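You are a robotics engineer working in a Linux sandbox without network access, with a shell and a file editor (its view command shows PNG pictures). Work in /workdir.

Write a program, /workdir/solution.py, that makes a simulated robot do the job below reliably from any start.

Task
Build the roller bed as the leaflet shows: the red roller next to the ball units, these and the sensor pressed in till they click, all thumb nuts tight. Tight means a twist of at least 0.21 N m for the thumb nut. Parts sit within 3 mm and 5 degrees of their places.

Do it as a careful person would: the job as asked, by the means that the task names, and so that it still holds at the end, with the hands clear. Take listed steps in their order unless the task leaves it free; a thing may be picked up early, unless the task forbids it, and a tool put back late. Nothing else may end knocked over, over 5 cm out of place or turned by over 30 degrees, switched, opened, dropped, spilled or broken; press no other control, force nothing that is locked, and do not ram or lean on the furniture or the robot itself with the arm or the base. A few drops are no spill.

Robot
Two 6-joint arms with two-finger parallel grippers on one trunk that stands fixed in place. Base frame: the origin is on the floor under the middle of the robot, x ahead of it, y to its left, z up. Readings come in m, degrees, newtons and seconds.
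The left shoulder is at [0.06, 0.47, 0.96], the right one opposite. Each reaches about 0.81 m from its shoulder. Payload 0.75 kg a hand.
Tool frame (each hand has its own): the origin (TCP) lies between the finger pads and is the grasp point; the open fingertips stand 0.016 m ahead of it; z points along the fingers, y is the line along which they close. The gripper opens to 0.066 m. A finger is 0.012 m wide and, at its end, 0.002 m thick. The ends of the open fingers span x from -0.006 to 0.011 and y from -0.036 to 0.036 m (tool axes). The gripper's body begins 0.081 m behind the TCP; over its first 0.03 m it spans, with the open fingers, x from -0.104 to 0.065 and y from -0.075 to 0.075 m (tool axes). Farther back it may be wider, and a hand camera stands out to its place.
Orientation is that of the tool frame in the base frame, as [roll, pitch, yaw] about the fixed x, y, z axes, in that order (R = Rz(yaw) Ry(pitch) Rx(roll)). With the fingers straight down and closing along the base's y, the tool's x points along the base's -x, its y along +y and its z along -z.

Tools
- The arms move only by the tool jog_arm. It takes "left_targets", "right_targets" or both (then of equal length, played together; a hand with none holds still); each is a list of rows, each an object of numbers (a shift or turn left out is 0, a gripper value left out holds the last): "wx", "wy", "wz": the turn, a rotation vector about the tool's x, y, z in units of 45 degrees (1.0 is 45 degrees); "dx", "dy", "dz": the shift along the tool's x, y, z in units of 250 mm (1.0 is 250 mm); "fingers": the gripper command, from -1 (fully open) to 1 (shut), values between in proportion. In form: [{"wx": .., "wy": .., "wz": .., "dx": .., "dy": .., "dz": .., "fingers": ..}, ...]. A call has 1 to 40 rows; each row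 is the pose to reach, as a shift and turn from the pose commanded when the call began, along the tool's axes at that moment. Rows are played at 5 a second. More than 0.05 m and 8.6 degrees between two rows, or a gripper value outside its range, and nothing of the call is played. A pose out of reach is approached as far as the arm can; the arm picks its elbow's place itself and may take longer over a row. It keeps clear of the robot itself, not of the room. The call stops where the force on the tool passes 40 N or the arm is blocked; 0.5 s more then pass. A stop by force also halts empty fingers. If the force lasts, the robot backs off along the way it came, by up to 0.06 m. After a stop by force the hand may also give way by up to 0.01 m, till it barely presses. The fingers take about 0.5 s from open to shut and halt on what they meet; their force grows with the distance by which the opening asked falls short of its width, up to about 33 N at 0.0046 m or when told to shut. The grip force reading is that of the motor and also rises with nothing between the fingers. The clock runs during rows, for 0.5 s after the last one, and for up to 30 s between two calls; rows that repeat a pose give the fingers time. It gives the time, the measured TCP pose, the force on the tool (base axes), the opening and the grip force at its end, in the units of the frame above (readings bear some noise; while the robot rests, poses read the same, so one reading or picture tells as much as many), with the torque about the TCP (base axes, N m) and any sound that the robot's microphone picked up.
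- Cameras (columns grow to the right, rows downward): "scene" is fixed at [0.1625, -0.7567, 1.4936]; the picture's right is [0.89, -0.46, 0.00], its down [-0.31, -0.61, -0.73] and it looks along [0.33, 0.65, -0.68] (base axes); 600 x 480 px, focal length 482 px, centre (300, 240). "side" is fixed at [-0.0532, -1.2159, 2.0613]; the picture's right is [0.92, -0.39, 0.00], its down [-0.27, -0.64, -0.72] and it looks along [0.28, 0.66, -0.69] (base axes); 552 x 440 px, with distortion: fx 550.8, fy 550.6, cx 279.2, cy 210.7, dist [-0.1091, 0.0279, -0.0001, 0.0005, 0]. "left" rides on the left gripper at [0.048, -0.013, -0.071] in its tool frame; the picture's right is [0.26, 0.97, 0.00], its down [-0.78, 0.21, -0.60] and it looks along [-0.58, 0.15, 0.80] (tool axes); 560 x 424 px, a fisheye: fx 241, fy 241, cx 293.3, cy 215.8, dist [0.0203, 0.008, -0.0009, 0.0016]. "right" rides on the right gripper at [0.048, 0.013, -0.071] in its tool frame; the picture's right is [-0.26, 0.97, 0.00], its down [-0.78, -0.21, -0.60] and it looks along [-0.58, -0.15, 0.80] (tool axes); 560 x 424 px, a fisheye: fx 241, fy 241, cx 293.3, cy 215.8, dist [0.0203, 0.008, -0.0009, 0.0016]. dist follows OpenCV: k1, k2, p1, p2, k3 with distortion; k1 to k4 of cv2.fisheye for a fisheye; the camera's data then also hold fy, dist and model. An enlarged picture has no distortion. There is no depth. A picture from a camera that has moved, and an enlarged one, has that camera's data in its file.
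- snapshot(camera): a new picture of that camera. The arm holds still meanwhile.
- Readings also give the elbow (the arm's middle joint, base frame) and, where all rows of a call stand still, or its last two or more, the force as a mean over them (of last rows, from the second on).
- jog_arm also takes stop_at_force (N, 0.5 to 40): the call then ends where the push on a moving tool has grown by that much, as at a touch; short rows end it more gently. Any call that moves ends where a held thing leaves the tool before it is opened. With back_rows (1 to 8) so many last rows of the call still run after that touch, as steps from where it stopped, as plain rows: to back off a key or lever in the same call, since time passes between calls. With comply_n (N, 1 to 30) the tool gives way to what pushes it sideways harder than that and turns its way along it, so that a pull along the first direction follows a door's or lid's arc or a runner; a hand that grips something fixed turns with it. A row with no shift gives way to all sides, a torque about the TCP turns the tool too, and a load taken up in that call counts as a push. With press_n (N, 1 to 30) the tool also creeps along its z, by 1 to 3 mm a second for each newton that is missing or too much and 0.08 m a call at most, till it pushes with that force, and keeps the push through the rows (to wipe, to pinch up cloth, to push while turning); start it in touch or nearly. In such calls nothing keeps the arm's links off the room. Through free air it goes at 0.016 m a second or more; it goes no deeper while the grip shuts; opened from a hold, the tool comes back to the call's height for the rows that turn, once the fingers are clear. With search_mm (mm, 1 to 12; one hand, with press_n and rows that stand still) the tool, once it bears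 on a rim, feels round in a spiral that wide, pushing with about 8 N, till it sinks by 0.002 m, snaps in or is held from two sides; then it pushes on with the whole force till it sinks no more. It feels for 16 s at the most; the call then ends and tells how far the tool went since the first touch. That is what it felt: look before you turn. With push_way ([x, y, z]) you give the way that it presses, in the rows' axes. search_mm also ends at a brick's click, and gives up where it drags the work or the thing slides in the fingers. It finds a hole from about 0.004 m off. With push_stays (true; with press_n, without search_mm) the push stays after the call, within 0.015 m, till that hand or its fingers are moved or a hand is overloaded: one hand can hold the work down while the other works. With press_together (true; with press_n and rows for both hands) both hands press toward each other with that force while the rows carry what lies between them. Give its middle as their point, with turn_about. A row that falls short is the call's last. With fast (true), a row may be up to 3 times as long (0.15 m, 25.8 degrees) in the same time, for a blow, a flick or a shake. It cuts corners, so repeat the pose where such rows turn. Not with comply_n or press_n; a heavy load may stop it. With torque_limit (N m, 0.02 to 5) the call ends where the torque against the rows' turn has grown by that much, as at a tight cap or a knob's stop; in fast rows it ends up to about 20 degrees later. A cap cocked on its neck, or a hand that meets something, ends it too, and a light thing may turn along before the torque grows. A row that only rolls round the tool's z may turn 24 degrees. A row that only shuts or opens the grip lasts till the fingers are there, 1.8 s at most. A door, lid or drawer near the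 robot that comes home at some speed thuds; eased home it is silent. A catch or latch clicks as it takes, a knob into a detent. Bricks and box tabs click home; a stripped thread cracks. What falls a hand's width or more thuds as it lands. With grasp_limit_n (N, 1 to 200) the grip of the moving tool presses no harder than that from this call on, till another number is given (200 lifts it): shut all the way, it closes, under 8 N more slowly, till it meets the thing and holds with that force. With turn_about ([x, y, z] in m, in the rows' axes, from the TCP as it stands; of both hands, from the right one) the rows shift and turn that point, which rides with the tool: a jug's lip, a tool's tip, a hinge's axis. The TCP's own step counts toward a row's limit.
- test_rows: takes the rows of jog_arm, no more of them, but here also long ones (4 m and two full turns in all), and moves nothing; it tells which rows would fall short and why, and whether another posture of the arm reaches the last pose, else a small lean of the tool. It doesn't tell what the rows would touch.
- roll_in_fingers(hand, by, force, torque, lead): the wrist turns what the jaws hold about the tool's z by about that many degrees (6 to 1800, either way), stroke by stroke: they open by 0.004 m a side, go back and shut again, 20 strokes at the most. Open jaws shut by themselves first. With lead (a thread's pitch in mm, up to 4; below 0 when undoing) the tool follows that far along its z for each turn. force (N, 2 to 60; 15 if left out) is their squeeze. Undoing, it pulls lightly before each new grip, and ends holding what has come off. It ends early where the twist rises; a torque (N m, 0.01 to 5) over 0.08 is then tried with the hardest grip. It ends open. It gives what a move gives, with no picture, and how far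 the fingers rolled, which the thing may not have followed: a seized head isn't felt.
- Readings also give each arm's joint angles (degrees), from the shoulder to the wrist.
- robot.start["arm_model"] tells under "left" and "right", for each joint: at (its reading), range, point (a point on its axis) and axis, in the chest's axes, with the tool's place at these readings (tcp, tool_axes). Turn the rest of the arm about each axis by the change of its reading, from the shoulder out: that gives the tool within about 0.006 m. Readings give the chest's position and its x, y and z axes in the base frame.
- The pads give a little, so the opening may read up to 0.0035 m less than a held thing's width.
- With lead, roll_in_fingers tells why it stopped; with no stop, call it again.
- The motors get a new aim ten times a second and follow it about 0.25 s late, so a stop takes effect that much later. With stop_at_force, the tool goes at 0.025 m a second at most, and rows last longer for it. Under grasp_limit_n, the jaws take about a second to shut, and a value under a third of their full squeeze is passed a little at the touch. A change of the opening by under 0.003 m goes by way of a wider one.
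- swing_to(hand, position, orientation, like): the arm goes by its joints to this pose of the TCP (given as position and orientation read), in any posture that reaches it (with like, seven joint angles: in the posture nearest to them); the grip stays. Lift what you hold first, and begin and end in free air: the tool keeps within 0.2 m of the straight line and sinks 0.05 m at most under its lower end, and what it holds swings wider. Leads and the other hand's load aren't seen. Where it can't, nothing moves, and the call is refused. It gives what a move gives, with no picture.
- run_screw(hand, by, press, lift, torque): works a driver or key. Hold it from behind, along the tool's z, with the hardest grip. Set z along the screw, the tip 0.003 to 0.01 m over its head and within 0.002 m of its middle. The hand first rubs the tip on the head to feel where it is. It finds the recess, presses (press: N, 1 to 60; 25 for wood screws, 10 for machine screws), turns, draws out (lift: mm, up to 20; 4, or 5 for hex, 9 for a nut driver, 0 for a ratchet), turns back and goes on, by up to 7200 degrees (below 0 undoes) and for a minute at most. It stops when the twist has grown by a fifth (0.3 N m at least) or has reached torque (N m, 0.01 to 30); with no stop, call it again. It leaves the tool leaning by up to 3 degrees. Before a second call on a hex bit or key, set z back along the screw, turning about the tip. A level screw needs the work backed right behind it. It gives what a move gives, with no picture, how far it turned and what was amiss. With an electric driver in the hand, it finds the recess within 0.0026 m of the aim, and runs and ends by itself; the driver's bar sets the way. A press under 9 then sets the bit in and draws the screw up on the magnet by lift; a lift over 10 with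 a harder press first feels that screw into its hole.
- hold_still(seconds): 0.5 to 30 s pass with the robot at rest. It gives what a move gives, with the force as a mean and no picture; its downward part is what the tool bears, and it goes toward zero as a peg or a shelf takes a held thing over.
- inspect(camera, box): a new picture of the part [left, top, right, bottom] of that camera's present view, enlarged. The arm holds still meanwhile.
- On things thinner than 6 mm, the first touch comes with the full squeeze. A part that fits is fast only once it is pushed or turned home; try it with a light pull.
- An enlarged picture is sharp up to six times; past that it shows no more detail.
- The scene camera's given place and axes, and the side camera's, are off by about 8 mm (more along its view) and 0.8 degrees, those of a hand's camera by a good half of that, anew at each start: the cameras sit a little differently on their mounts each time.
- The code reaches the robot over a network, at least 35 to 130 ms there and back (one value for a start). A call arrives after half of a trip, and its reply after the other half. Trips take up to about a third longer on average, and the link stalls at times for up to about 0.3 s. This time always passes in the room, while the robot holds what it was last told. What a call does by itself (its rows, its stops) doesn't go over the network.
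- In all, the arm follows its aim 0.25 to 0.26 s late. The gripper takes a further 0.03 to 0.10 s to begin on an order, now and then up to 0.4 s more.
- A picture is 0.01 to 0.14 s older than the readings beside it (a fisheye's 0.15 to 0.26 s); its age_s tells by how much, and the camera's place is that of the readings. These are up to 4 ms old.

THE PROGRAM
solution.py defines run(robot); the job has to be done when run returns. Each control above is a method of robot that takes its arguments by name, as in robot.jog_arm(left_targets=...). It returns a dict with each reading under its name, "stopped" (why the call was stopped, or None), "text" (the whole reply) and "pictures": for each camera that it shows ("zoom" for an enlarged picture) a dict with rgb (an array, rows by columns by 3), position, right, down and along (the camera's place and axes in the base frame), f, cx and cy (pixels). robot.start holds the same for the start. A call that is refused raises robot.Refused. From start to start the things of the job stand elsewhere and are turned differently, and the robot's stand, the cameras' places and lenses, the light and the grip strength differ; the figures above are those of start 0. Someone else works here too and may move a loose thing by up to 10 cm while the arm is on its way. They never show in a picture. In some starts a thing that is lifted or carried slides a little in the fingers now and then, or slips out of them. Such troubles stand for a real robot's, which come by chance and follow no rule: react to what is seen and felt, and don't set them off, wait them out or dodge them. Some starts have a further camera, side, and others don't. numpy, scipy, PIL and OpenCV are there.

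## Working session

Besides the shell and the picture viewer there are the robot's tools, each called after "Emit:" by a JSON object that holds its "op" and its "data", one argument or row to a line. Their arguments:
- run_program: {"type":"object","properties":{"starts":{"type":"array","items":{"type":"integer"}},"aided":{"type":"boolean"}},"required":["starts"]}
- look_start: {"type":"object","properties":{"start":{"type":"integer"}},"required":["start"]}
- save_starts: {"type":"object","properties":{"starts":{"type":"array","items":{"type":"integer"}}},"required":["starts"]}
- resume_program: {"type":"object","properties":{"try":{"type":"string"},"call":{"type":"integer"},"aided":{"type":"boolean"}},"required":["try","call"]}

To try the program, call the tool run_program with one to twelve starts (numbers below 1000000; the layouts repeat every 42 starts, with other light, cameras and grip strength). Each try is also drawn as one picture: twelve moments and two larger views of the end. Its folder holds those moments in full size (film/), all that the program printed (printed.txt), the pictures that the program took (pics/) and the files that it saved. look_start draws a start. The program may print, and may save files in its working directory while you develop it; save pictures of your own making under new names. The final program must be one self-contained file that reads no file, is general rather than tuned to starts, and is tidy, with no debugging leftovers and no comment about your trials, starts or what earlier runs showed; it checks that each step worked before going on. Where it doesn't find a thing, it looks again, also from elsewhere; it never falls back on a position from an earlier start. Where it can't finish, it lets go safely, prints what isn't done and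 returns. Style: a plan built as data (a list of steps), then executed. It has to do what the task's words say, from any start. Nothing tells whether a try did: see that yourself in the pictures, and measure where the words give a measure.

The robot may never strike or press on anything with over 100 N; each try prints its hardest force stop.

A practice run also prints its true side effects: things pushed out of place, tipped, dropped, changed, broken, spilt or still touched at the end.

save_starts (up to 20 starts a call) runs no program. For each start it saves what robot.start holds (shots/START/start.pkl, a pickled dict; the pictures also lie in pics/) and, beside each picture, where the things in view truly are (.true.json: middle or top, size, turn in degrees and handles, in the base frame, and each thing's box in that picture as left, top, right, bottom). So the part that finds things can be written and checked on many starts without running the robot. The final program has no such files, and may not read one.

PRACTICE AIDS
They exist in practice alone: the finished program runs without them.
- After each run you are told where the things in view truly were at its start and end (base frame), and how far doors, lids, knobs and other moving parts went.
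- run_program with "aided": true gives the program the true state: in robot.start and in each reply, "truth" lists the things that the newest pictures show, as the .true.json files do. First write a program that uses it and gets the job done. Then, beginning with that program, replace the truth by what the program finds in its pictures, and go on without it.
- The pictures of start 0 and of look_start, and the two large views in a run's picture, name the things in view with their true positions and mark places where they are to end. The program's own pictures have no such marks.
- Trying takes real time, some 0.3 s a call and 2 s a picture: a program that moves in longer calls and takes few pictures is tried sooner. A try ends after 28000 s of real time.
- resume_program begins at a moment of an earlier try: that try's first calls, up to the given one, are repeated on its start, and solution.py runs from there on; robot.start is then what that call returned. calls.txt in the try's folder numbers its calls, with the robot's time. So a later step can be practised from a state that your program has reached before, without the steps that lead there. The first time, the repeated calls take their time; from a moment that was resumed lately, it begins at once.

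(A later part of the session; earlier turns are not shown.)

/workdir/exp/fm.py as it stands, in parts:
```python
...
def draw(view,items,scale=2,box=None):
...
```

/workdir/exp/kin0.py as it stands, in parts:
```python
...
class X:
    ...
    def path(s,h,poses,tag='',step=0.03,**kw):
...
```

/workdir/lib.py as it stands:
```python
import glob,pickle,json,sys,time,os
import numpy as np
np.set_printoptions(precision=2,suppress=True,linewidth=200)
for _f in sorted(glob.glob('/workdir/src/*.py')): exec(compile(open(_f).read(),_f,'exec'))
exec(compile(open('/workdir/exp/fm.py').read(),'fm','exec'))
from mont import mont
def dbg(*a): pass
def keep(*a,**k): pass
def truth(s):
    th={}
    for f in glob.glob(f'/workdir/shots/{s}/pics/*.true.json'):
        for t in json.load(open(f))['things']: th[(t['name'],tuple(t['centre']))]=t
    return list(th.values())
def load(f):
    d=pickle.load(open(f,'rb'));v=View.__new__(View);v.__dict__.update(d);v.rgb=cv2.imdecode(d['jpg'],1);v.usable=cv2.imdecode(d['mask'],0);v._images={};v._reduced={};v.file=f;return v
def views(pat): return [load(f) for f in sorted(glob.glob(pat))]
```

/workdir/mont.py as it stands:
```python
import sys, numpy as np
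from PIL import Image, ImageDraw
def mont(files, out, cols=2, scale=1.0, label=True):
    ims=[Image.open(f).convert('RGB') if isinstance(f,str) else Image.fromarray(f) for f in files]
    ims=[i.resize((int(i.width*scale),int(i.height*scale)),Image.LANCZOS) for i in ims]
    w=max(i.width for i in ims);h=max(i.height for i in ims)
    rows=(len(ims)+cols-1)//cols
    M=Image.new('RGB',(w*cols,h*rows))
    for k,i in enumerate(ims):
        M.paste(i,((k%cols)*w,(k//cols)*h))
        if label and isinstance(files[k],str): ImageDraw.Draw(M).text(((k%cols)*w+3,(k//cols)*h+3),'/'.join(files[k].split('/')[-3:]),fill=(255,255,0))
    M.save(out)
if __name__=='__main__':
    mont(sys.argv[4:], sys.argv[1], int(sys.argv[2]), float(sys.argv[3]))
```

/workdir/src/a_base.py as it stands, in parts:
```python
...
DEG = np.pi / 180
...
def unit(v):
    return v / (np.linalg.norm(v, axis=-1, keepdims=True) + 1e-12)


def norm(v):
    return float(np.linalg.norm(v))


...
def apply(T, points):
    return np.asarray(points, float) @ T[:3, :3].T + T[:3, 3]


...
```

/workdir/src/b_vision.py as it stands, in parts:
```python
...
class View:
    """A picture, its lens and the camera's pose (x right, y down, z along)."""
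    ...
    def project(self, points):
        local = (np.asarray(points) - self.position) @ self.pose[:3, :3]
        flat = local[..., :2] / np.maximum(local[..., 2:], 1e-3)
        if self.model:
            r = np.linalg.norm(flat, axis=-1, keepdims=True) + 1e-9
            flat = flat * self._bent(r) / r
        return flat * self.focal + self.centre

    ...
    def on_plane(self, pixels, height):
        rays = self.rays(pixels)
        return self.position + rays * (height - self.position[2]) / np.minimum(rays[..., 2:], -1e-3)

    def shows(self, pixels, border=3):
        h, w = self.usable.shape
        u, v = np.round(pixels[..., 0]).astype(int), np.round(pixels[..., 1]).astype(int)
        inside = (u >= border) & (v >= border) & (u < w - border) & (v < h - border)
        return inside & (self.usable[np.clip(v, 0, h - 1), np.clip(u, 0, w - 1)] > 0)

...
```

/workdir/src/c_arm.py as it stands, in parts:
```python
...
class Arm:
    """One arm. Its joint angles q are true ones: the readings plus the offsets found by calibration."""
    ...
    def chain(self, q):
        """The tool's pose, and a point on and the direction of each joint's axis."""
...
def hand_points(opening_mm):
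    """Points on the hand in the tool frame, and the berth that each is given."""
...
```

```bash
cd /workdir; ls runs | tail -1; head -c 2500 runs/017_start8/log.txt; ./lg 017 8 | tail -42 | cut -c1-140
```

```text
017_start8
[2 0 0] [ 0.4  -0.18  0.8 ] [-0.   -0.01  1.  ] -82.46452741762762
[6 2232 0] shut 480 [129.0] tq [ 0.12  0.   -0.02] about tool 0.02 F [-6.67 -5.38 -3.23] lag [-0.14 -0.94 -0.78  0.06 -0.84 -0.44] 26.2
[6 2232 0] time: 2232.3
left_position: [0.3074, 0.53, 1.0192]
left_orientation: [-179.0, -0.8, -178.4]
left_wrist_force: [-0.3, 0.6, 0.0]
left_mean force: [0.1, 0.08, 0.18]
left_torque: [-0.02, -0.03, 0.01]
left_opening: 0.0657
left_grasp_force: 0.1
left_joint angles: [-14.2, -18.5, 0.0, 117.0, 0.7, 82.5, -12.8]
left_elbow: [0.0231, 0.4608, 1.263]
right_position: [0.4003, -0.173, 0.8295]
right_orientation: [-179.4, -1.2, -58.4]
right_wrist_force: [-6.0, -5.2, -3.1]
right_mean force: [-6.67, -5.38, -3.23]
right_torque: [0.12, 0.0, -0.02]
right_opening: 0.0262
right_grasp_force: 32.8
right_joint angles: [41.7, 29.3, 0.0, 93.7, -1.6, 56.7, -79.1]
right_elbow: [0.2081, -0.338, 1.1921]
chest position: [-0.0001, -0.0, 0.9601]
chest axes: [[1.0, 0.0, 0.0], [0.0, 1.0, 0.0002], [0.0, -0.0002, 1.0]]
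stops so far: 1, the hardest at 44 N ['stopped', 'text', 'time', 'left_position', 'left_orientation', 'left_wrist_force', 'left_mean force', 'left_torque', 'left_opening', 'left_grasp_force', 'left_joint angles', 'left_elbow', 'right_position', 'right_orientation', 'right_wrist_force', 'right_mean force', 'right_torque', 'right_opening', 'right_grasp_force', 'right_joint angles', 'right_elbow', 'chest position', 'chest axes', 'stops so far', 'truth', 'pictures']
[8 2235 0] turn 476 [124.0] tq [ 0.09 -0.18 -0.02] about tool 0.02 F [-13.54 -11.06   3.94] lag [-0.34  0.65 -0.73  0.28 -0.92 -0.42] 26.2
[10 2238 0] turn 472 [121.0] tq [ 0.08 -0.2   0.03] about tool -0.03 F [-10.77  -8.82   5.65] lag [-0.25  0.64 -0.12  0.08 -0.94 -0.23] 26.2
[12 2241 0] turn 468 [117.0] tq [-0.29  0.41 -0.06] about tool 0.06 F [-4.84 -2.94  9.89] lag [-0.26  0.67 -0.03 -0.16 -0.8   0.08] 26.2
[14 2243 0] turn 464 [113.0] tq [ 0.07 -0.09 -0.05] about tool 0.05 F [-12.09  -9.55   5.52] lag [-0.28  0.66 -0.44  0.15 -0.78 -0.46] 26.2
[16 2246 0] turn 460 [109.0] tq [-0.04  0.26 -0.02] about tool 0.02 F [-7.89 -6.07  5.64] lag [-0.2   0.66 -0.32  0.09 -0.72 -0.38] 26.2
[18 2249 0] turn 456 [105.0] tq [ 0.01  0.16 -0.04] about tool 0.04 F [-8.38 -6.11  4.88] lag [-0.2   0.68 -0.37 -0.27 -0.65  0.11] 26.2
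[20 2252 0] turn 452 [102.0] tq [ 0.02  0.04 -0.08] about tool 0.08 F [-12.47  -9.5    4.78] lag [-0.24  0.48 -0.29 -0.14 -1.09 -0.  ] 26.2
[22 2254 0] turn 448 [98.0] tq [-0.35  0.43  0.02] about t[54 2299 1] turn 384 [36.0] tq [0.11 -0.01 0.01] about tool -0.01 F [-4 -4.72 4.61] lag [0.29 0.48 0.26 0.4 -0.56 0.06] 26.2
[56 2302 1] turn 380 [33.0] tq [-0.4 -0.14 0.07] about tool -0.07 F [-2.09 -2.94 5.98] lag [0.41 0.48 0.23 0.16 -0.54 0.97] 26.2
[58 2304 1] turn 376 [29.0] tq [0.07 0 0.02] about tool -0.02 F [-3.65 -3.79 4.98] lag [0.39 0.48 0.23 0.04 -0.6 0.41] 26.2
[60 2307 1] turn 372 [25.0] tq [-0.31 0.29 0.07] about tool -0.07 F [-0.24 -1.5 8.17] lag [0.39 0.46 0.25 0.34 -0.6 0.48] 26.2
[62 2310 1] turn 368 [21.0] tq [-0.19 0.34 0.08] about tool -0.08 F [0.06 -1.59 10.43] lag [0.42 0.52 0.18 0.34 -0.53 0.28] 26.2
[64 2312 1] turn 364 [17.0] tq [-0.14 -0.16 0.12] about tool -0.12 F [0.52 -1.61 10.64] lag [0.41 0.57 0.09 0.39 -0.43 0.7] 26.2
[66 2315 1] turn 360 [13.0] tq [-0.2 0.28 0.09] about tool -0.09 F [0.91 -1.08 8.61] lag [0.42 0.57 0.06 0.4 -0.36 0.59] 26.2
[68 2318 1] turn 356 [9.0] tq [-0.22 0.25 0.01] about tool -0.01 F [-1.24 -2.63 7.84] lag [0.45 0.56 0.08 0.33 -0.46 0.31] 26.2
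[70 2321 1] turn 352 [5.0] tq [-0.13 0.26 0.14] about tool -0.14 F [0.62 -1.05 8.51] lag [0.47 0.57 0.02 0.43 -0.41 0.53] 26.2
[72 2324 1] turn 348 [1.0] tq [0.11 0.05 0.06] about tool -0.06 F [-3.13 -4.2 5.46] lag [0.55 0.53 0.08 0.26 -0.52 0.71] 26.2
[74 2326 1] turn 344 [-3.0] tq [-0.16 0.29 0.09] about tool -0.09 F [0.77 -1.32 8.68] lag [0.57 0.59 0.01 0.3 -0.48 1] 26.2
[76 2329 1] turn 340 [-7.0] tq [-0.02 0.24 0.15] about tool -0.15 F [-1.94 -3.64 8.71] lag [0.56 0.56 0.07 0.34 -0.61 0.92] 26.2
[78 2332 1] turn 336 [-10.0] tq [-0.19 0.19 0.13] about tool -0.13 F [-1.81 -3.76 8.3] lag [0.56 0.56 0.06 0.34 -0.62 1.01] 25.8
[80 2335 1] turn 332 [-14.0] tq [-0.14 0.22 0.17] about tool -0.17 F [-2.17 -3.99 8.4] lag [0.54 0.56 0.07 0.45 -0.66 1.17] 25.8
[82 2338 1] turn 328 [-17.0] tq [-0.23 0.29 0.23] about tool -0.23 F [-2.42 -4.09 10.04] lag [0.54 0.51 0.09 0.51 -0.69 1.54] 25.8
[84 2340 1] turn 324 [-20.0] tq [-0.11 0.22 0.26] about tool -0.26 F [-2.76 -4.33 10.24] lag [0.53 0.48 0.16 0.62 -0.8 1.61] 25.8
[86 2343 1] turn 320 [-23.0] tq [0.04 0.03 0.27] about tool -0.27 F [-4.74 -6.44 8.26] lag [0.64 0.48 0.15 0.41 -0.84 1.91] 25.8
[88 2346 1] turn 316 [-26.0] tq [-0.01 0.12 0.29] about tool -0.29 F [-5.51 -7.22 9.41] lag [0.62 0.45 0.18 0.53 -0.91 1.92] 25.8
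[90 2349 1] turn 312 [-29.0] tq [-0.24 0.36 0.36] about tool -0.36 F [-0.58 -3.57 10.48] lag [0.62 0.54 -0.02 0.53 -0.69 2.32] 26.2
[92 2351 1] turn 308 [-31.0] tq [-0.15 0.19 0.37] about tool -0.37 F [-3.45 -5.71 10.62] lag [0.65 0.55 -0.16 0.53 -0.76 2.73] 26.2
[94 2354 1] turn 304 [-33.0] tq [-0.17 0.21 0.44] about tool -0.44 F [-1.19 -4.45 9.37] lag [0.7 0.57 -0.2 0.54 -0.7 2.91] 26.2
[96 2357 1] turn 300 [-34.0] tq [-0.23 0.14 0.48] about tool -0.48 F [-5.83 -7.77 9.98] lag [0.79 0.51 -0.58 0.54 -0.82 3.11] 26.2
[98 2360 1] turn 296 [-34.0] tq [-0.03 0.24 0.34] about tool -0.34 F [-5.15 -7.95 11.94] lag [0.92 0.52 -0.15 0.54 -1.06 2.02] 26.2
[100 2362 1] turn 292 [-34.0] tq [-0.27 0.27 0.34] about tool -0.34 F [-3.47 -6.63 11.88] lag [1.03 0.63 -0.4 0.44 -0.98 2.35] 25.8
[102 2365 1] turn 288 [-35.0] tq [-0.15 0.2 0.4] about tool -0.40 F [-9.65 -12.47 10.14] lag [1.06 0.6 -1.03 0.61 -1.24 2.53] 25.5
[104 2368 1] turn 284 [-35.0] tq [0.05 -0.02 0.42] about tool -0.42 F [-14.36 -16.66 6.32] lag [1.08 0.52 -0.91 0.65 -1.53 2.79] 25.5
[106 2371 1] undo 285 [-35.0] tq [-0.27 0.22 0.33] about tool -0.33 F [-9.19 -11.8 9.48] lag [1.15 0.56 -0.99 0.53 -1.45 1.75] 25.5
[108 2374 1] undo 286 [-35.0] tq [0.04 -0.15 0.23] about tool -0.23 F [-13.48 -15.04 6.3] lag [1.15 0.53 -0.95 0.51 -1.53 0.86] 25.1
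[110 2376 1] undo 287 [-35.0] tq [-0.1 0 0.13] about tool -0.13 F [-13.1 -14.3 7.83] lag [1.18 0.51 -0.91 0.51 -1.54 0.61] 25.1
[112 2379 1] undo 288 [-35.0] tq [-0.12 0.03 0.13] about tool -0.13 F [-13.43 -14.65 7.74] lag [1.2 0.52 -0.92 0.53 -1.52 0.51] 25.1
[114 2382 1] undo 289 [-35.0] tq [-0.13 -0.01 0.11] about tool -0.11 F [-13.16 -14.27 7.89] lag [1.22 0.53 -0.92 0.52 -1.5 0.58] 25.1
[116 2384 1] undo 290 [-34.0] tq [-0.1 0.06 0.11] about tool -0.11 F [-13.22 -14.48 7.56] lag [1.27 0.52 -0.88 0.45 -1.5 0.62] 24.7
[118 2387 1] undo 291 [-34.0] tq [-0.16 0.06 0.1] about tool -0.10 F [-11.79 -13.73 8.24] lag [1.24 0.49 -0.86 0.54 -1.5 0.28] 24.7
[120 2390 1] undo 292 [-34.0] tq [-0.18 0.12 0.12] about tool -0.12 F [-10.93 -13.13 7.51] lag [1.26 0.5 -0.86 0.53 -1.48 0.29] 24.7
[122 2393 1] undo 293 [-33.0] tq [-0.18 0.14 0.07] about tool -0.07 F [-11.05 -12.89 8.01] lag [1.3 0.5 -0.88 0.44 -1.44 0.28] 24.3
[124 2396 1] undo 294 [-33.0] tq [-0.27 0.16 0.12] about tool -0.12 F [-10.98 -13.06 7.65] lag [1.32 0.48 -0.87 0.42 -1.43 0.35] 24.3
[126 2398 1] undo 295 [-32.0] tq [-0.23 0.17 0.08] about tool -0.08 F [-10.99 -13.16 7.85] lag [1.33 0.49 -0.85 0.45 -1.41 0.29] 24.3
[128 2401 1] undo 296 [-32.0] tq [-0.26 0.27 0.04] about tool -0.04 F [-9.41 -12.1 8.33] lag [1.37 0.51 -0.83 0.39 -1.35 0.18] 24.3
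[129 2403 1] STOPPED jog_arm stopped in row 6 (right hand): the held thing left the tool; the commanded pose is now the measured one
[130 2404 1] undone 321 [-28.0] tq [0.05 -0.13 0.04] about tool -0.04 F [-0.46 -0.44 -0.23] lag [-0 -0.02 0.03 -0 -0.05 -0] 0.0
[131 2410 1] None
[132 2411 1] limit 321 [-28.0] tq [-0.18 0.14 -0.02] about tool 0.02 F [6.51 -2.94 -3.29] lag [2.32 -0.89 -0.18 0.93 -0.09 -0.22] 0.0
```

```bash
cd /workdir && ./rng 015 8 436 521 "sight|rail grip|hover"; echo; ./rng 015 0 480 634 "sight|hover|stock|rail grip"
```

```text
[437 770 77] study guide rail 1.00 1.00 [1.04 0.07 0.69] [-0.01 -0 1]
[442 785 78] close left guide rail 0.95 1.00 n 138 [0.07 0.66 0.85 0.18 -1.83 0.01]
[443 785 78] close right guide rail 0.98 1.00 n 125 [-0.8 -0.31 0.17 0 0.48 0.02]
[445 789 78] at grip [0.16 0.45 0.72] [-0.54 0.17 0.45]
[446 790 78] shut [19.4, 19.0]
[449 794 78] close left guide rail 0.89 1.00 n 106 [0.68 0.79 2.34 -0.04 -2.88 0.04]
[450 794 78] close right guide rail 0.93 1.00 n 94 [0.1 0.17 0.65 -0.07 0.89 0.14]
[455 800 79] close left guide rail 0.86 1.00 n 112 [0.8 0.19 0.54 -0.24 -1.04 -0.09]
[457 800 79] close right guide rail 0.87 1.00 n 92 [-0.68 -0.14 3.49 0.99 0.19 0.16]
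[467 815 79] lowered [0.64 -0.76 -20.14] [1.06 -0.57 -21.31] [5.1 -3.4 -1.4] [-3 -4 -2.1]
[468 818 79] down [-1.55 -1.06 -15.43] [-1.28 -0.71 -15.32] [-6.2 8.4 16.3] [-5 -5.3 21]
[474 829 79] seated? guide rail 0.89 1.00 [-1 -0.55 19.05] 1.3
[477 833 79] seated? guide rail 0.95 1.00 [-1.13 -1.55 5.3] 0.4
[480 838 80] seated? guide rail 0.92 1.00 [-1.83 -0.67 18.26] 0.7
[480 838 80] TROUBLE the guide rail does not sit right
[482 842 80] study guide rail 0.94 1.00 [1.04 -0.26 -4.67] [-0.01 -0.02 1]
[487 857 81] close left guide rail 0.94 1.00 n 126 [-2.73 -1.43 6.57 0.85 -1.29 -0.24]
[488 857 81] close right guide rail 0.81 1.00 n 90 [-3.3 -1.97 6.74 -0.57 0.03 -0.27]
[492 864 81] at grip [0.56 0.24 -0] [0.22 0.09 -0.22]
[493 865 81] shut [19.4, 19.4]
[496 868 81] close left guide rail 0.83 1.00 n 100 [-0.55 0.43 4.23 -0.01 -2.96 -0.05]
[497 868 81] close right guide rail 0.85 1.00 n 95 [-0.78 -0.05 1.82 -0.02 0.92 0.04]
[502 873 82] close left guide rail 0.87 1.00 n 118 [0.4 0.06 1.66 0.29 -1.17 0.03]
[504 873 82] close right guide rail 0.95 1.00 n 96 [-0.59 0.02 2.16 0.77 0.13 0.19]
[514 889 82] lowered [-0.51 -0.67 -19.6] [0.66 -0.13 -19.67] [2.7 -3 -1.2] [1.2 -0.3 -0.6]
[515 891 82] down [0.07 -0.8 -0.99] [0.19 -0.41 -0.89] [-2 1.6 -0.3] [0 -0.4 1.9]
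[521 902 82] seated? guide rail 0.96 1.00 [-0.34 -0.03 0.48] 0.2
[521 902 82] STEP tighten the far left thumb nut

[481 891 75] study guide rail 1.00 1.00 [1.23 -0.31 0.73] [-0.01 0 1]
[486 909 79] close left guide rail 0.98 1.00 n 138 [-0.94 -0.47 -0.33 0.23 0.11 -0.01]
[487 909 79] close right guide rail 0.98 1.00 n 125 [-1.14 -0.38 0.95 0.03 0.84 0.06]
[493 919 79] at grip [0.36 0.14 -0.16] [0.3 0.47 0.73]
[494 921 79] shut [23.3, 19.0]
[496 924 79] STOPPED jog_arm stopped in row 5 (left hand): the held thing left the tool; the commanded pose is now the measured one
[496 924 79] TROUBLE stopped in row 5 (left hand): the held thing left the tool; the commanded pose is now the measured one
[542 1003 84] study guide rail 0.96 1.00 [-0.26 -2.22 0.58] [-0.01 0 1]
[547 1021 87] close left guide rail 0.99 1.00 n 137 [-0.49 0.32 -0.57 0.1 -0.66 0.1]
[548 1021 87] close right guide rail 0.99 1.00 n 152 [-0.77 -0.2 1.01 0.09 0.1 0.06]
[554 1030 87] at grip [0.67 -0.11 0.65] [-0.03 0.57 0.15]
[555 1032 87] shut [23.099999999999998, 19.4]
[558 1035 87] close left guide rail 0.98 1.00 n 85 [-0.56 -2.03 -2.46 0.68 0.15 -0.11]
[559 1035 87] close right guide rail 0.96 1.00 n 152 [0.03 -2.26 0.16 0.12 0.42 0.18]
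[564 1041 88] close left guide rail 0.92 1.00 n 90 [-1.27 0.02 -0.77 0.59 -0.51 0.27]
[566 1041 88] close right guide rail 0.89 1.00 n 146 [-1.18 -0.01 0.34 0.12 -0.35 0.48]
[576 1057 88] lowered [0.35 0.1 -18.12] [-0.12 0.5 -19.74] [-1.2 -0.1 -2.1] [3.2 0.5 -2.2]
[577 1060 88] down [-2.24 0.05 -14.58] [-1.91 0.76 -14.45] [-16.8 14.4 17.9] [-11.2 -7.7 15.2]
[583 1072 88] seated? guide rail 0.97 1.00 [0.61 0.86 16.18] 0.3
[586 1076 89] seated? guide rail 1.00 1.00 [1.31 1.18 17.43] 0.6
[589 1081 89] seated? guide rail 1.00 1.00 [1.53 0.9 15.54] 0.4
[589 1081 89] TROUBLE the guide rail does not sit right
[591 1085 89] study guide rail 0.95 1.00 [-0.05 1.02 -3.71] [-0 -0 1]
[596 1100 90] close left guide rail 0.88 1.00 n 122 [-3.71 -1.61 7.07 0.65 -1.55 -0.09]
[597 1100 90] close right guide rail 0.93 1.00 n 89 [-3.9 -2.52 8.6 -0.06 0.02 0.13]
[599 1104 90] at grip [-0.14 0.67 -0.2] [0.23 -0.02 -0.45]
[600 1105 90] shut [19.599999999999998, 19.0]
[603 1109 90] close left guide rail 0.76 1.00 n 59 [-0.02 0.05 0.45 0.14 -1.12 -0.25]
[604 1109 90] close right guide rail 0.79 1.00 n 90 [-1.66 0.13 1.98 0.47 6.86 -0.12]
[609 1114 90] close left guide rail 0.77 1.00 n 60 [0.03 0.41 1.75 -0.54 -1.7 -0.48]
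[611 1114 91] close right guide rail 0.77 1.00 n 94 [0.48 -0.1 2.76 0.75 -5.56 -0.05]
[621 1129 91] lowered [0.85 -0.96 -20.52] [1.22 -0.57 -20.68] [-7.1 5.7 -3.6] [-5.5 -4.3 -1.7]
[622 1132 91] down [-1.68 -1.31 -15.11] [-0.8 -0.85 -16.64] [-15.8 11.9 10.1] [-13.5 -10.3 18.5]
[628 1143 91] seated? guide rail 0.90 1.00 [-1.11 -1.48 20.84] 2.0
[631 1147 91] seated? guide rail 0.92 1.00 [-0.62 0.67 22.42] 1.1
[634 1152 91] seated? guide rail 0.91 1.00 [-2.59 -2.36 19.84] 0.7
[634 1152 92] TROUBLE the guide rail does not sit right
[634 1152 92] STEP tighten the far left thumb nut
```

```bash
cd /workdir && cat > sc.py <<'E'
"""sc.py out cols size run:start:call,call : kept views by call number"""
from lib import *
out,cols,size=sys.argv[1],int(sys.argv[2]),int(sys.argv[3]);ims=[]
for p in sys.argv[4:]:
    r,s,n=p.split(':');want=[int(k) for k in n.split(',')]
    for f in sorted(glob.glob(f'runs/{r}_start{s}/v/*')):
        if pickle.load(open(f,'rb'))['call'] in want:
            v=load(f);it=[(globals()[k].shape,T) for k,T in getattr(v,'items',[])]
            im=draw(v,it if not os.environ.get('RAW') else [],size/v.rgb.shape[1]);cv2.putText(im,s+' '+os.path.basename(v.file)[:-4]+' c%d'%v.call,(3,12),0,0.4,(255,255,0));ims.append(im)
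mont(ims,out,cols)
E
RAW=1 ./py sc.py tmp/a.png 3 480 015:8:455,457,474,477,487,488
```

```text
(no output)
```

View /workdir/tmp/a.png

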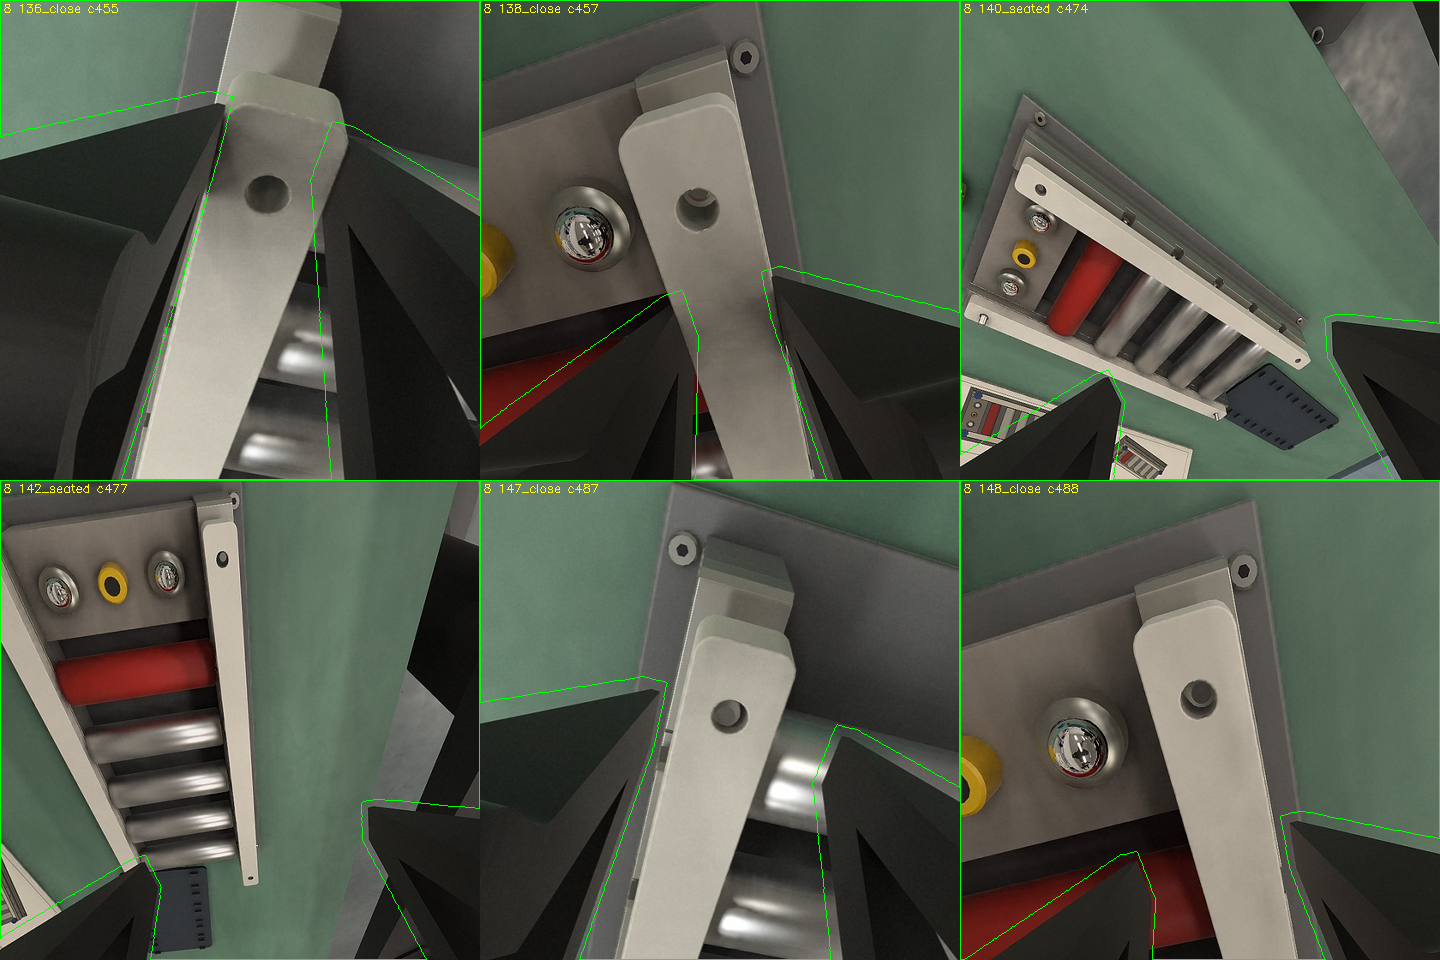

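```bash
cd /workdir && for s in 0 8 11; do ./lg 015 $s | grep -E "(down|lowered|pushed) \[.*\] \[.*\] \[.*\] \["; done; cat > tmp/z.py <<'E'
from lib import *
ims=[]
for v in views('runs/015_start8/v/*_close*')[:60]:
    F=dict(v.items)['FRAME']
    for sx in(-1,1):
      for sy in (-1,1):
        p=apply(F,(sx*.15,sy*.072,.058));px=v.project(p);d=norm(p-v.position);s=v.focal[0]*0.022/d
        if v.shows(px,int(s)) and d<0.16:
            x,y=px.astype(int);s=int(s);ims.append((abs(unit(p-v.position)[2]),cv2.resize(v.rgb[y-s:y+s,x-s:x+s],(330,330),interpolation=cv2.INTER_CUBIC)))
ims.sort(key=lambda a:a[0]);mont([i for _,i in ims[:4]],'tmp/a.png',4)
E
./py tmp/z.py
```

```text
[472 869 74] lowered [0.48 -1.16 -20.13] [0.43 -0.67 -18] [-6.9 2.4 -1.5] [13.5 2.2 -3]
[473 871 74] down [-0.57 -0.15 -2.35] [-1.09 0.6 -4.79] [9.6 -2.1 -0.9] [2.5 -0.4 1.1]
[576 1057 88] lowered [0.35 0.1 -18.12] [-0.12 0.5 -19.74] [-1.2 -0.1 -2.1] [3.2 0.5 -2.2]
[577 1060 88] down [-2.24 0.05 -14.58] [-1.91 0.76 -14.45] [-16.8 14.4 17.9] [-11.2 -7.7 15.2]
[621 1129 91] lowered [0.85 -0.96 -20.52] [1.22 -0.57 -20.68] [-7.1 5.7 -3.6] [-5.5 -4.3 -1.7]
[622 1132 91] down [-1.68 -1.31 -15.11] [-0.8 -0.85 -16.64] [-15.8 11.9 10.1] [-13.5 -10.3 18.5]
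[420 742 77] lowered [-0.1 -0.6 -20.96] [-1.66 -0.37 -27.18] [6.9 -2.7 -0.2] [1.8 -0.2 9.9]
[421 744 77] pushed [1.02 -0.75 -17.19] [-2.05 -0.48 -26.91] [3.9 -3.3 -2.5] [2.3 0.5 13.6]
[427 751 77] lowered [1.04 -0.72 -17.47] [0.62 -0.08 -24.07] [4.5 -1.2 -0.9] [-4.1 -2.5 0.7]
[428 753 77] pushed [1.25 -0.68 -16.66] [0.52 -0.02 -19.1] [5.2 -2.2 0.1] [-8.6 -5.6 -2]
[429 755 77] down [-0.45 0.45 -1.14] [0.43 1.07 -1.95] [3.5 -0.2 2.2] [-5.4 -4.2 1.9]
[467 815 79] lowered [0.64 -0.76 -20.14] [1.06 -0.57 -21.31] [5.1 -3.4 -1.4] [-3 -4 -2.1]
[468 818 79] down [-1.55 -1.06 -15.43] [-1.28 -0.71 -15.32] [-6.2 8.4 16.3] [-5 -5.3 21]
[514 889 82] lowered [-0.51 -0.67 -19.6] [0.66 -0.13 -19.67] [2.7 -3 -1.2] [1.2 -0.3 -0.6]
[515 891 82] down [0.07 -0.8 -0.99] [0.19 -0.41 -0.89] [-2 1.6 -0.3] [0 -0.4 1.9]
[391 700 60] lowered [0.07 -0.5 -18.74] [0.05 0.38 -22.29] [-0.4 0 -1.6] [-10.8 -4.8 -1.2]
[392 702 60] down [-0.49 -0.62 -0.92] [-0.83 0.4 -1.9] [-16 7.4 -1.5] [-8.7 -4.9 -0.7]
[434 781 62] lowered [0.27 -0.35 -20.66] [-0.45 -0.27 -19.76] [1.7 -0.4 -0.6] [3.3 2.6 -1.4]
[435 783 62] down [-0.12 -0.23 -2.15] [-0.55 -0.55 -1.12] [-7.3 5.8 -2.9] [-1.7 -2.2 3.9]
```

View /workdir/tmp/a.png

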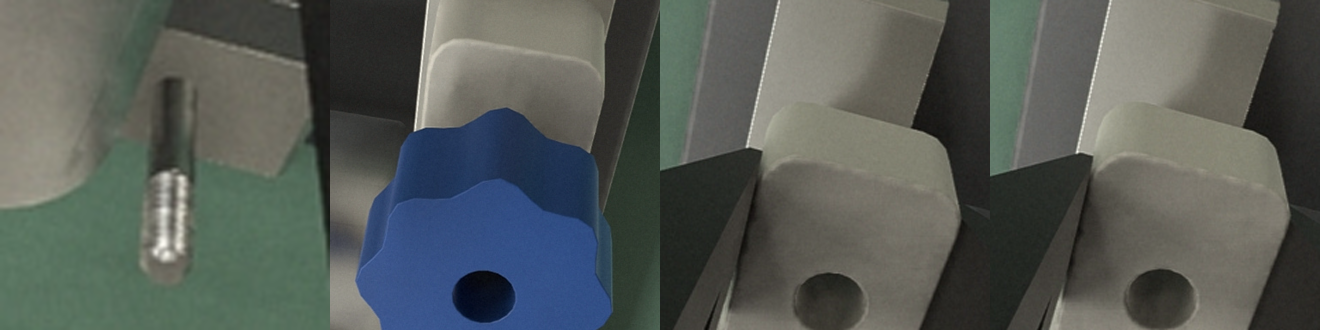

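```bash
cd /workdir && W=110 ./rng 015 8 80 161 "sight|hover|pushed|stock"; echo; ./rng 015 8 522 546 "sight|hover|pushed"; echo;  ./rng 015 0 1010 1018 "sight"; ./rng 015 0 1237 1244 "sight"; for s in 0 8 11; do ./lg 015 $s | grep -E "glance|drops|wider"; done
```

```text
[81 184 36] study sensor 0.85 0.94 [-15.14 -18.76 -1.33] [0.99 0.1 -0]
[83 189 36] study sensor 0.83 0.92 [-14.98 -18.59 -1.12] [0.99 0.12 -0]
[84 189 45] leg sensor right 90 cost 0.7+0.7 then 6.3 [73.27 -189.76 9.03] [-1 -0 0]
[86 202 45] close right sensor 0.81 0.94 n 167 [0.42 0.78 -0.6 -0.04 0.31 -0.1]
[90 209 45] at grip [0.65 0.58 0.16]
[91 210 45] shut [16.299999999999997]
[94 214 45] close right sensor 0.83 0.92 n 111 [0.72 0.18 0.58 0.05 -0.46 -0.04]
[96 219 45] close right sensor 0.75 0.79 n 111 [0.01 -0.07 0.23 0.04 0 0.1]
[97 222 45] set down [0.22 1.14 -0.26] [-1.8 -4.5 6]
[101 230 46] study sensor 0.75 0.92 [0.93 1.12 -2.28] [-0.03 1 0.09]
[103 236 46] study sensor 0.91 0.91 [-0.13 0.67 -1.01] [-0 1 0]
[104 236 49] leg sensor right 50 cost 1.3+2.2 then 0.0 [140 0 24] [0 0 1]
[106 242 49] close right sensor 0.77 0.86 n 169 [-0.17 -0.51 0.27 -5.24 -0.05 -0.59]
[109 248 49] at grip [-0.14 -0.27 -0.81]
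[110 249 49] shut [16.299999999999997]
[113 253 49] close right sensor 0.83 0.77 n 122 [-0.07 0.43 0.09 3.84 0.01 0.08]
[117 262 50] close right sensor 0.87 0.86 n 124 [0.14 -0.09 -0.18 0.2 -0.12 -0]
[121 268 50] lowered [-1.42 -1.23 -9.85] [-1.8 -0.4 5]
[125 271 50] close right sensor 0.90 0.85 n 123 [0.03 -0.03 -0.07 0.05 0.05 0]
[128 276 50] lowered [-1.84 -1.85 -9.79] [1.5 2.7 4.8]
[132 280 50] close right sensor 0.90 0.82 n 123 [0.05 -0.04 -0.03 0.02 -0.08 0]
[137 288 50] lowered [-4.23 -2.47 -9.79] [1.2 2.8 4.8]
[141 291 50] close right sensor 0.90 0.83 n 123 [0.02 -0.03 -0.04 -0.02 0.01 0]
[151 306 50] lowered [-2.04 -3.34 -9.91] [5.3 6.8 2.2]
[155 310 50] close right sensor 0.91 0.83 n 123 [-0.03 -0.05 -0.02 -0.02 0.11 0]
[159 316 50] lowered [-0.91 0.75 -3.28] [5.7 5.8 -1.9]
[160 317 50] down [-0.7 0.53 -1.74] [1 1.3 -0.5]
[161 319 50] SOUND heard: snap
[161 319 50] press 6 [-0.48 0.86 0.13] [4.09 4.92 9.9]

[523 906 83] study thumb nut 0.81 0.96 [0.27 -1.12 -1.22] [0.04 -1 0.08]
[525 912 84] study thumb nut 0.93 0.94 [-1.3 0.5 0.6] [0.08 -1 -0]
[526 912 90] leg thumb nut right 50 cost 1.2+1.7 then 3.0 [-38.9 -190.23 0.03] [0 0 1]
[529 928 91] close right thumb nut 0.86 0.86 n 127 [0.39 -0.58 0.81 2.5 -0.1 1.4]
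[532 934 91] at grip [-0.76 -0.13 0.05]
[533 935 91] shut [26.599999999999998]
[536 939 91] close right thumb nut 0.89 0.80 n 118 [0.4 -0.08 1.34 0.2 -3.04 0.07]
[538 946 91] close right thumb nut 0.91 0.74 n 116 [-0.16 0.08 0 -0.13 0.12 -0.98]
[539 947 91] set down [1.77 -4.31 -24.12] [-0.8 -10.4 4.6]
[542 957 91] TROUBLE the right arm did not get to where it was sent
[545 961 92] study thumb nut 0.99 0.93 [2.24 -0.16 -0.94] [-0.01 0 1]
[546 961 98] leg thumb nut right -5 cost 0.3+0.3 then 3.0 [41.1 -189.77 0.03] [0 0 1]

[1011 1859 112] study thumb nut 0.99 0.94 [-0.61 0.88 0.91] [-0.01 -0 1]
[1012 1859 119] leg thumb nut right 0 cost 0.4+0.5 then 3.6 [-39.66 -190.07 -0.94] [0 0 1]
[1014 1871 119] close right thumb nut 0.00 0.00 n 106 [6.58 0.45 -0.16 0.19 -0.09 15.03]
[1014 1871 119] TROUBLE the thumb nut is not under the hand
[1017 1876 120] study thumb nut 0.97 0.94 [0.87 -2.8 0.89] [-0.01 0 1]
[1018 1876 127] leg thumb nut right 0 cost 0.4+0.5 then 3.6 [-39.66 -190.07 -0.94] [0 0 1]
[1239 2285 141] study thumb nut 0.00 0.00 [4.21 17.36 10.61] [0.53 -0.73 0.42]
[1241 2289 141] stock thumb nut 1.40 [444.76 -291.63 748.5] 1.0
[1241 2289 141] TROUBLE the thumb nut is not where it was
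[1243 2293 143] study thumb nut 0.99 0.94 [-1.36 0.56 0.89] [-0.01 -0.01 1]
[1244 2293 146] leg thumb nut right -5 cost 0.3+0.5 then 0.0 [150 -72 65] [0 0 1]
[261 483 59] wider 0.46 [0.33 -0.13 0.22 0.02 0.25 0.08]
[266 488 59] wider 0.50 [-0.13 -0.14 -0.66 0.02 0.12 0.54]
[328 602 65] wider 0.49 [-1.6 0.03 -0.21 -0.01 -5.39 -1.45]
[243 450 63] wider 0.57 [0.77 0.33 0.11 -0.02 -0.37 0.15]
[1071 1987 103] wider 0.31 [17.63 9.31 4.99 22.71 -33.26 -6.35]
```

```bash
cd /workdir && ls runs/015_start8/film | tr '\n' ' '; ls runs/015_start8/pics | wc -l; sed -n 536,543p runs/015_start8/calls.txt; cat > tmp/z.py <<'E'
from lib import *
import mock
st=pickle.load(open('shots/8/start.pkl','rb'))
a=Arm(type('R',(),dict(start=st)),'right')
for v in views('runs/015_start8/v/1[56]*'):
    if 535<v.call<546: T,p,_=a.chain(v.read);print(v.call,v.file[-14:],v.read/DEG,T[:3,3]*1000,T[:3,2],T[:3,0],p[3]*1000,apply(T,hand_points(30)[0]).min(0)*1000)
E
./py tmp/z.py; ./py -c "
from lib import *
a=cv2.imread('start0/pics/000_side.png')[:,:,::-1];b=cv2.imread('shots/8/pics/000_scene.png')[:,:,::-1]
mont([a,b],'tmp/a.png',2)"
```

```text
00_0s.png 01_62s.png 02_122s.png 03_214s.png 04_341s.png 05_530s.png 06_805s.png 07_1051s.png 08_1298s.png 09_1518s.png 10_1868s.png 11_2270s.png 628
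536 938.8 s inspect
537 945.9 s jog_arm
538 945.9 s inspect
539 947.2 s jog_arm
540 949.0 s jog_arm
541 951.2 s jog_arm
542 956.9 s jog_arm
543 957.7 s swing_to
536 /161_close.pkl [12.93 35.88 99.97 51.8  52.62 59.62] [ 467.83 -248.45  797.55] [-0.07  0.62 -0.78] [-0.1   0.77  0.63] [ 482.05 -373.14  952.89] [ 396.59 -433.53  784.23]
538 /162_close.pkl [ 81.81  62.68  51.48 -46.54  88.91 121.21] [276.8   18.94 795.09] [ 0.68 -0.36 -0.64] [-0.56  0.3  -0.77] [140.87  91.8  921.96] [ 80.7  -26.63 778.15]
545 /163_study.pkl [ 28.58  -0.27 132.99 -16.11  35.18  57.4 ] [ 359.34 -343.3   864.79] [ 0.27 -0.03 -0.96] [-0.92  0.28 -0.27] [ 304.61 -336.76 1056.74] [ 252.95 -421.01  846.25]
```

View /workdir/tmp/a.png

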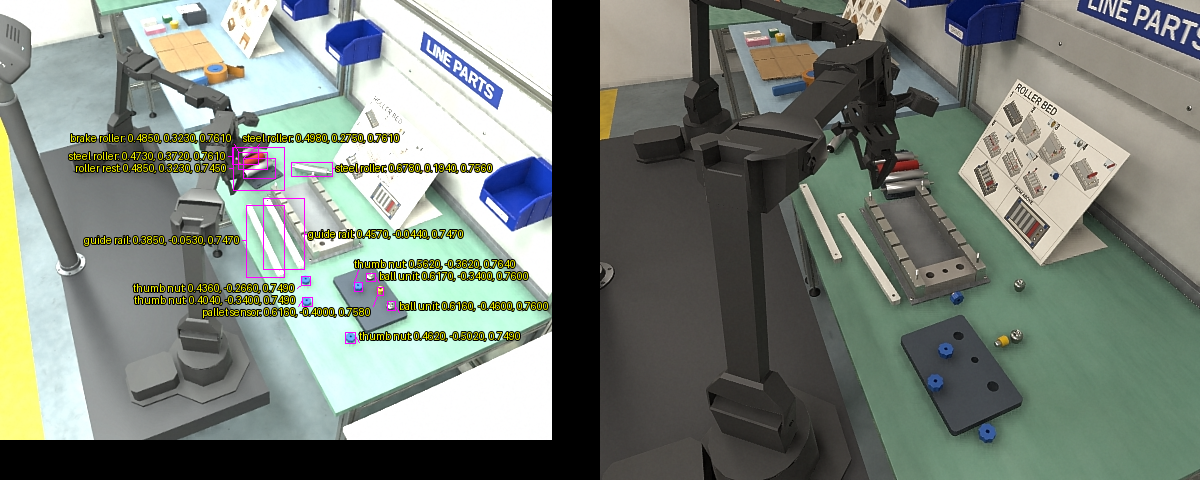

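```bash
cd /workdir && cat > tmp/z.py <<'E'
from lib import *
st=pickle.load(open('shots/0/start.pkl','rb'));v=View(st['pictures']['side'])
for z in(0.8,0.82,0.833): print(z,v.on_plane(np.array([(270,391),(158,141),(72,268),(203,365),(122,157),(238,378)]),z)[:,:2].ravel()*1000)
print(v.project(np.array([(.14,-.6,z) for z in (.83,.8,.77)])))
E
./py tmp/z.py;  W=100 ./rng 015 0 214 345 "sight|close|stock|at grip|shut"; for s in 0 8 11; do ./lg 015 $s | grep -E "STEP|lowered" | awk '/STEP/{printf "%d ",n;n=0;next}{n++}END{print n}'; done
```

```text
0.8 [ 186.94 -600.91  187.56  515.93 -210.95   -0.67   56.15 -466.22   39.79  473.78  126.36 -536.09]
0.82 [ 183.14 -610.66  183.74  488.47 -208.45  -19.94   54.42 -478.11   38.31  446.99  123.51 -546.87]
0.833 [ 180.66 -617.    181.26  470.62 -206.82  -32.47   53.29 -485.84   37.35  429.57  121.66 -553.88]
[[251.81 391.7 ]
 [252.25 397.5 ]
 [252.67 403.11]]
[216 394 54] seated? ball unit 0.80 1.00 [-0.97 0.39 -0.68] 0.9
[216 394 54] STEP lay in roller 1
[219 402 55] study red roller 0.83 0.97 [0.11 -0.08 1.49] [0.97 0.25 0]
[220 402 57] leg red roller left 65 cost 2.9+1.8 then 5.0 [-20 0 38] [0 -1 0]
[243 446 57] hover [0.37 -0.15 1.43]
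[244 449 57] lowered [-1.47 1.7 -7.86] [8.8 -7.6 1.9]
[245 450 57] down [-1.2 1.49 -8.1] [-3.2 3.2 0.8]
[251 470 58] study red roller 0.78 0.94 [1.36 2.07 -11.23] [-1 0.01 -0.02]
[252 470 58] leg red roller right -60 cost 1.2+1.4 then 0.0 [84 0 38] [0 -1 0]
[261 483 59] wider 0.46 [0.33 -0.13 0.22 0.02 0.25 0.08]
[266 488 59] wider 0.50 [-0.13 -0.14 -0.66 0.02 0.12 0.54]
[268 491 59] hover [0.21 0.02 0.24]
[269 494 59] lowered [0.01 -0.08 -2.26] [6.1 5.9 -4.1]
[270 496 59] down [-0.66 0.19 -0.26] [3.4 2.9 -2.3]
[275 503 59] seated? red roller 0.79 0.91 [-0.83 0.39 -1.04] 1.7
[275 503 59] STEP lay in roller 2
[278 512 60] study steel roller 0.70 1.00 [-0.16 -0.51 -0.06] [-0.78 0.62 -0]
[279 512 61] leg steel roller left -60 cost 0.8+1.7 then 5.1 [-20 0 38] [0 -1 0]
[303 551 62] hover [-0.02 0.05 -0.54]
[304 554 62] lowered [-0.08 -0.65 -3.01] [3.5 -3.5 -2.9]
[305 555 62] down [-1.04 0.19 -3.87] [-11.9 12.3 -0.4]
[310 570 62] study steel roller 0.58 1.00 [0.81 -0.5 -4.49] [-1 -0 -0]
[312 574 63] study steel roller 0.59 1.00 [-0.05 -0.08 -3.91] [-1 0 0.01]
[314 580 63] study steel roller 0.63 1.00 [-0.11 0.1 -3.87] [-1 0 -0]
[315 580 65] leg steel roller right -60 cost 1.2+1.4 then 0.0 [32 0 38] [0 -1 0]
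[328 602 65] wider 0.49 [-1.6 0.03 -0.21 -0.01 -5.39 -1.45]
[338 615 65] hover [0.39 -0.23 1.34]
[339 618 65] lowered [0.46 0.26 -3.52] [-2.2 -2.7 -1.5]
[340 619 65] down [-0.3 0.47 -1.58] [-5.5 -5.1 -1.6]
[345 626 66] seated? steel roller 0.50 1.00 [0.35 -1.03 -0.92] 1.5
[345 626 66] STEP lay in roller 3
0 1 1 1 2 2 1 1 1 1 2 1 1 3 1
0 5 1 1 1 1 1 1 1 2 2 1 15 1 1
0 1 1 1 1 1 2 1 1 1 1 1 1 15 1
```

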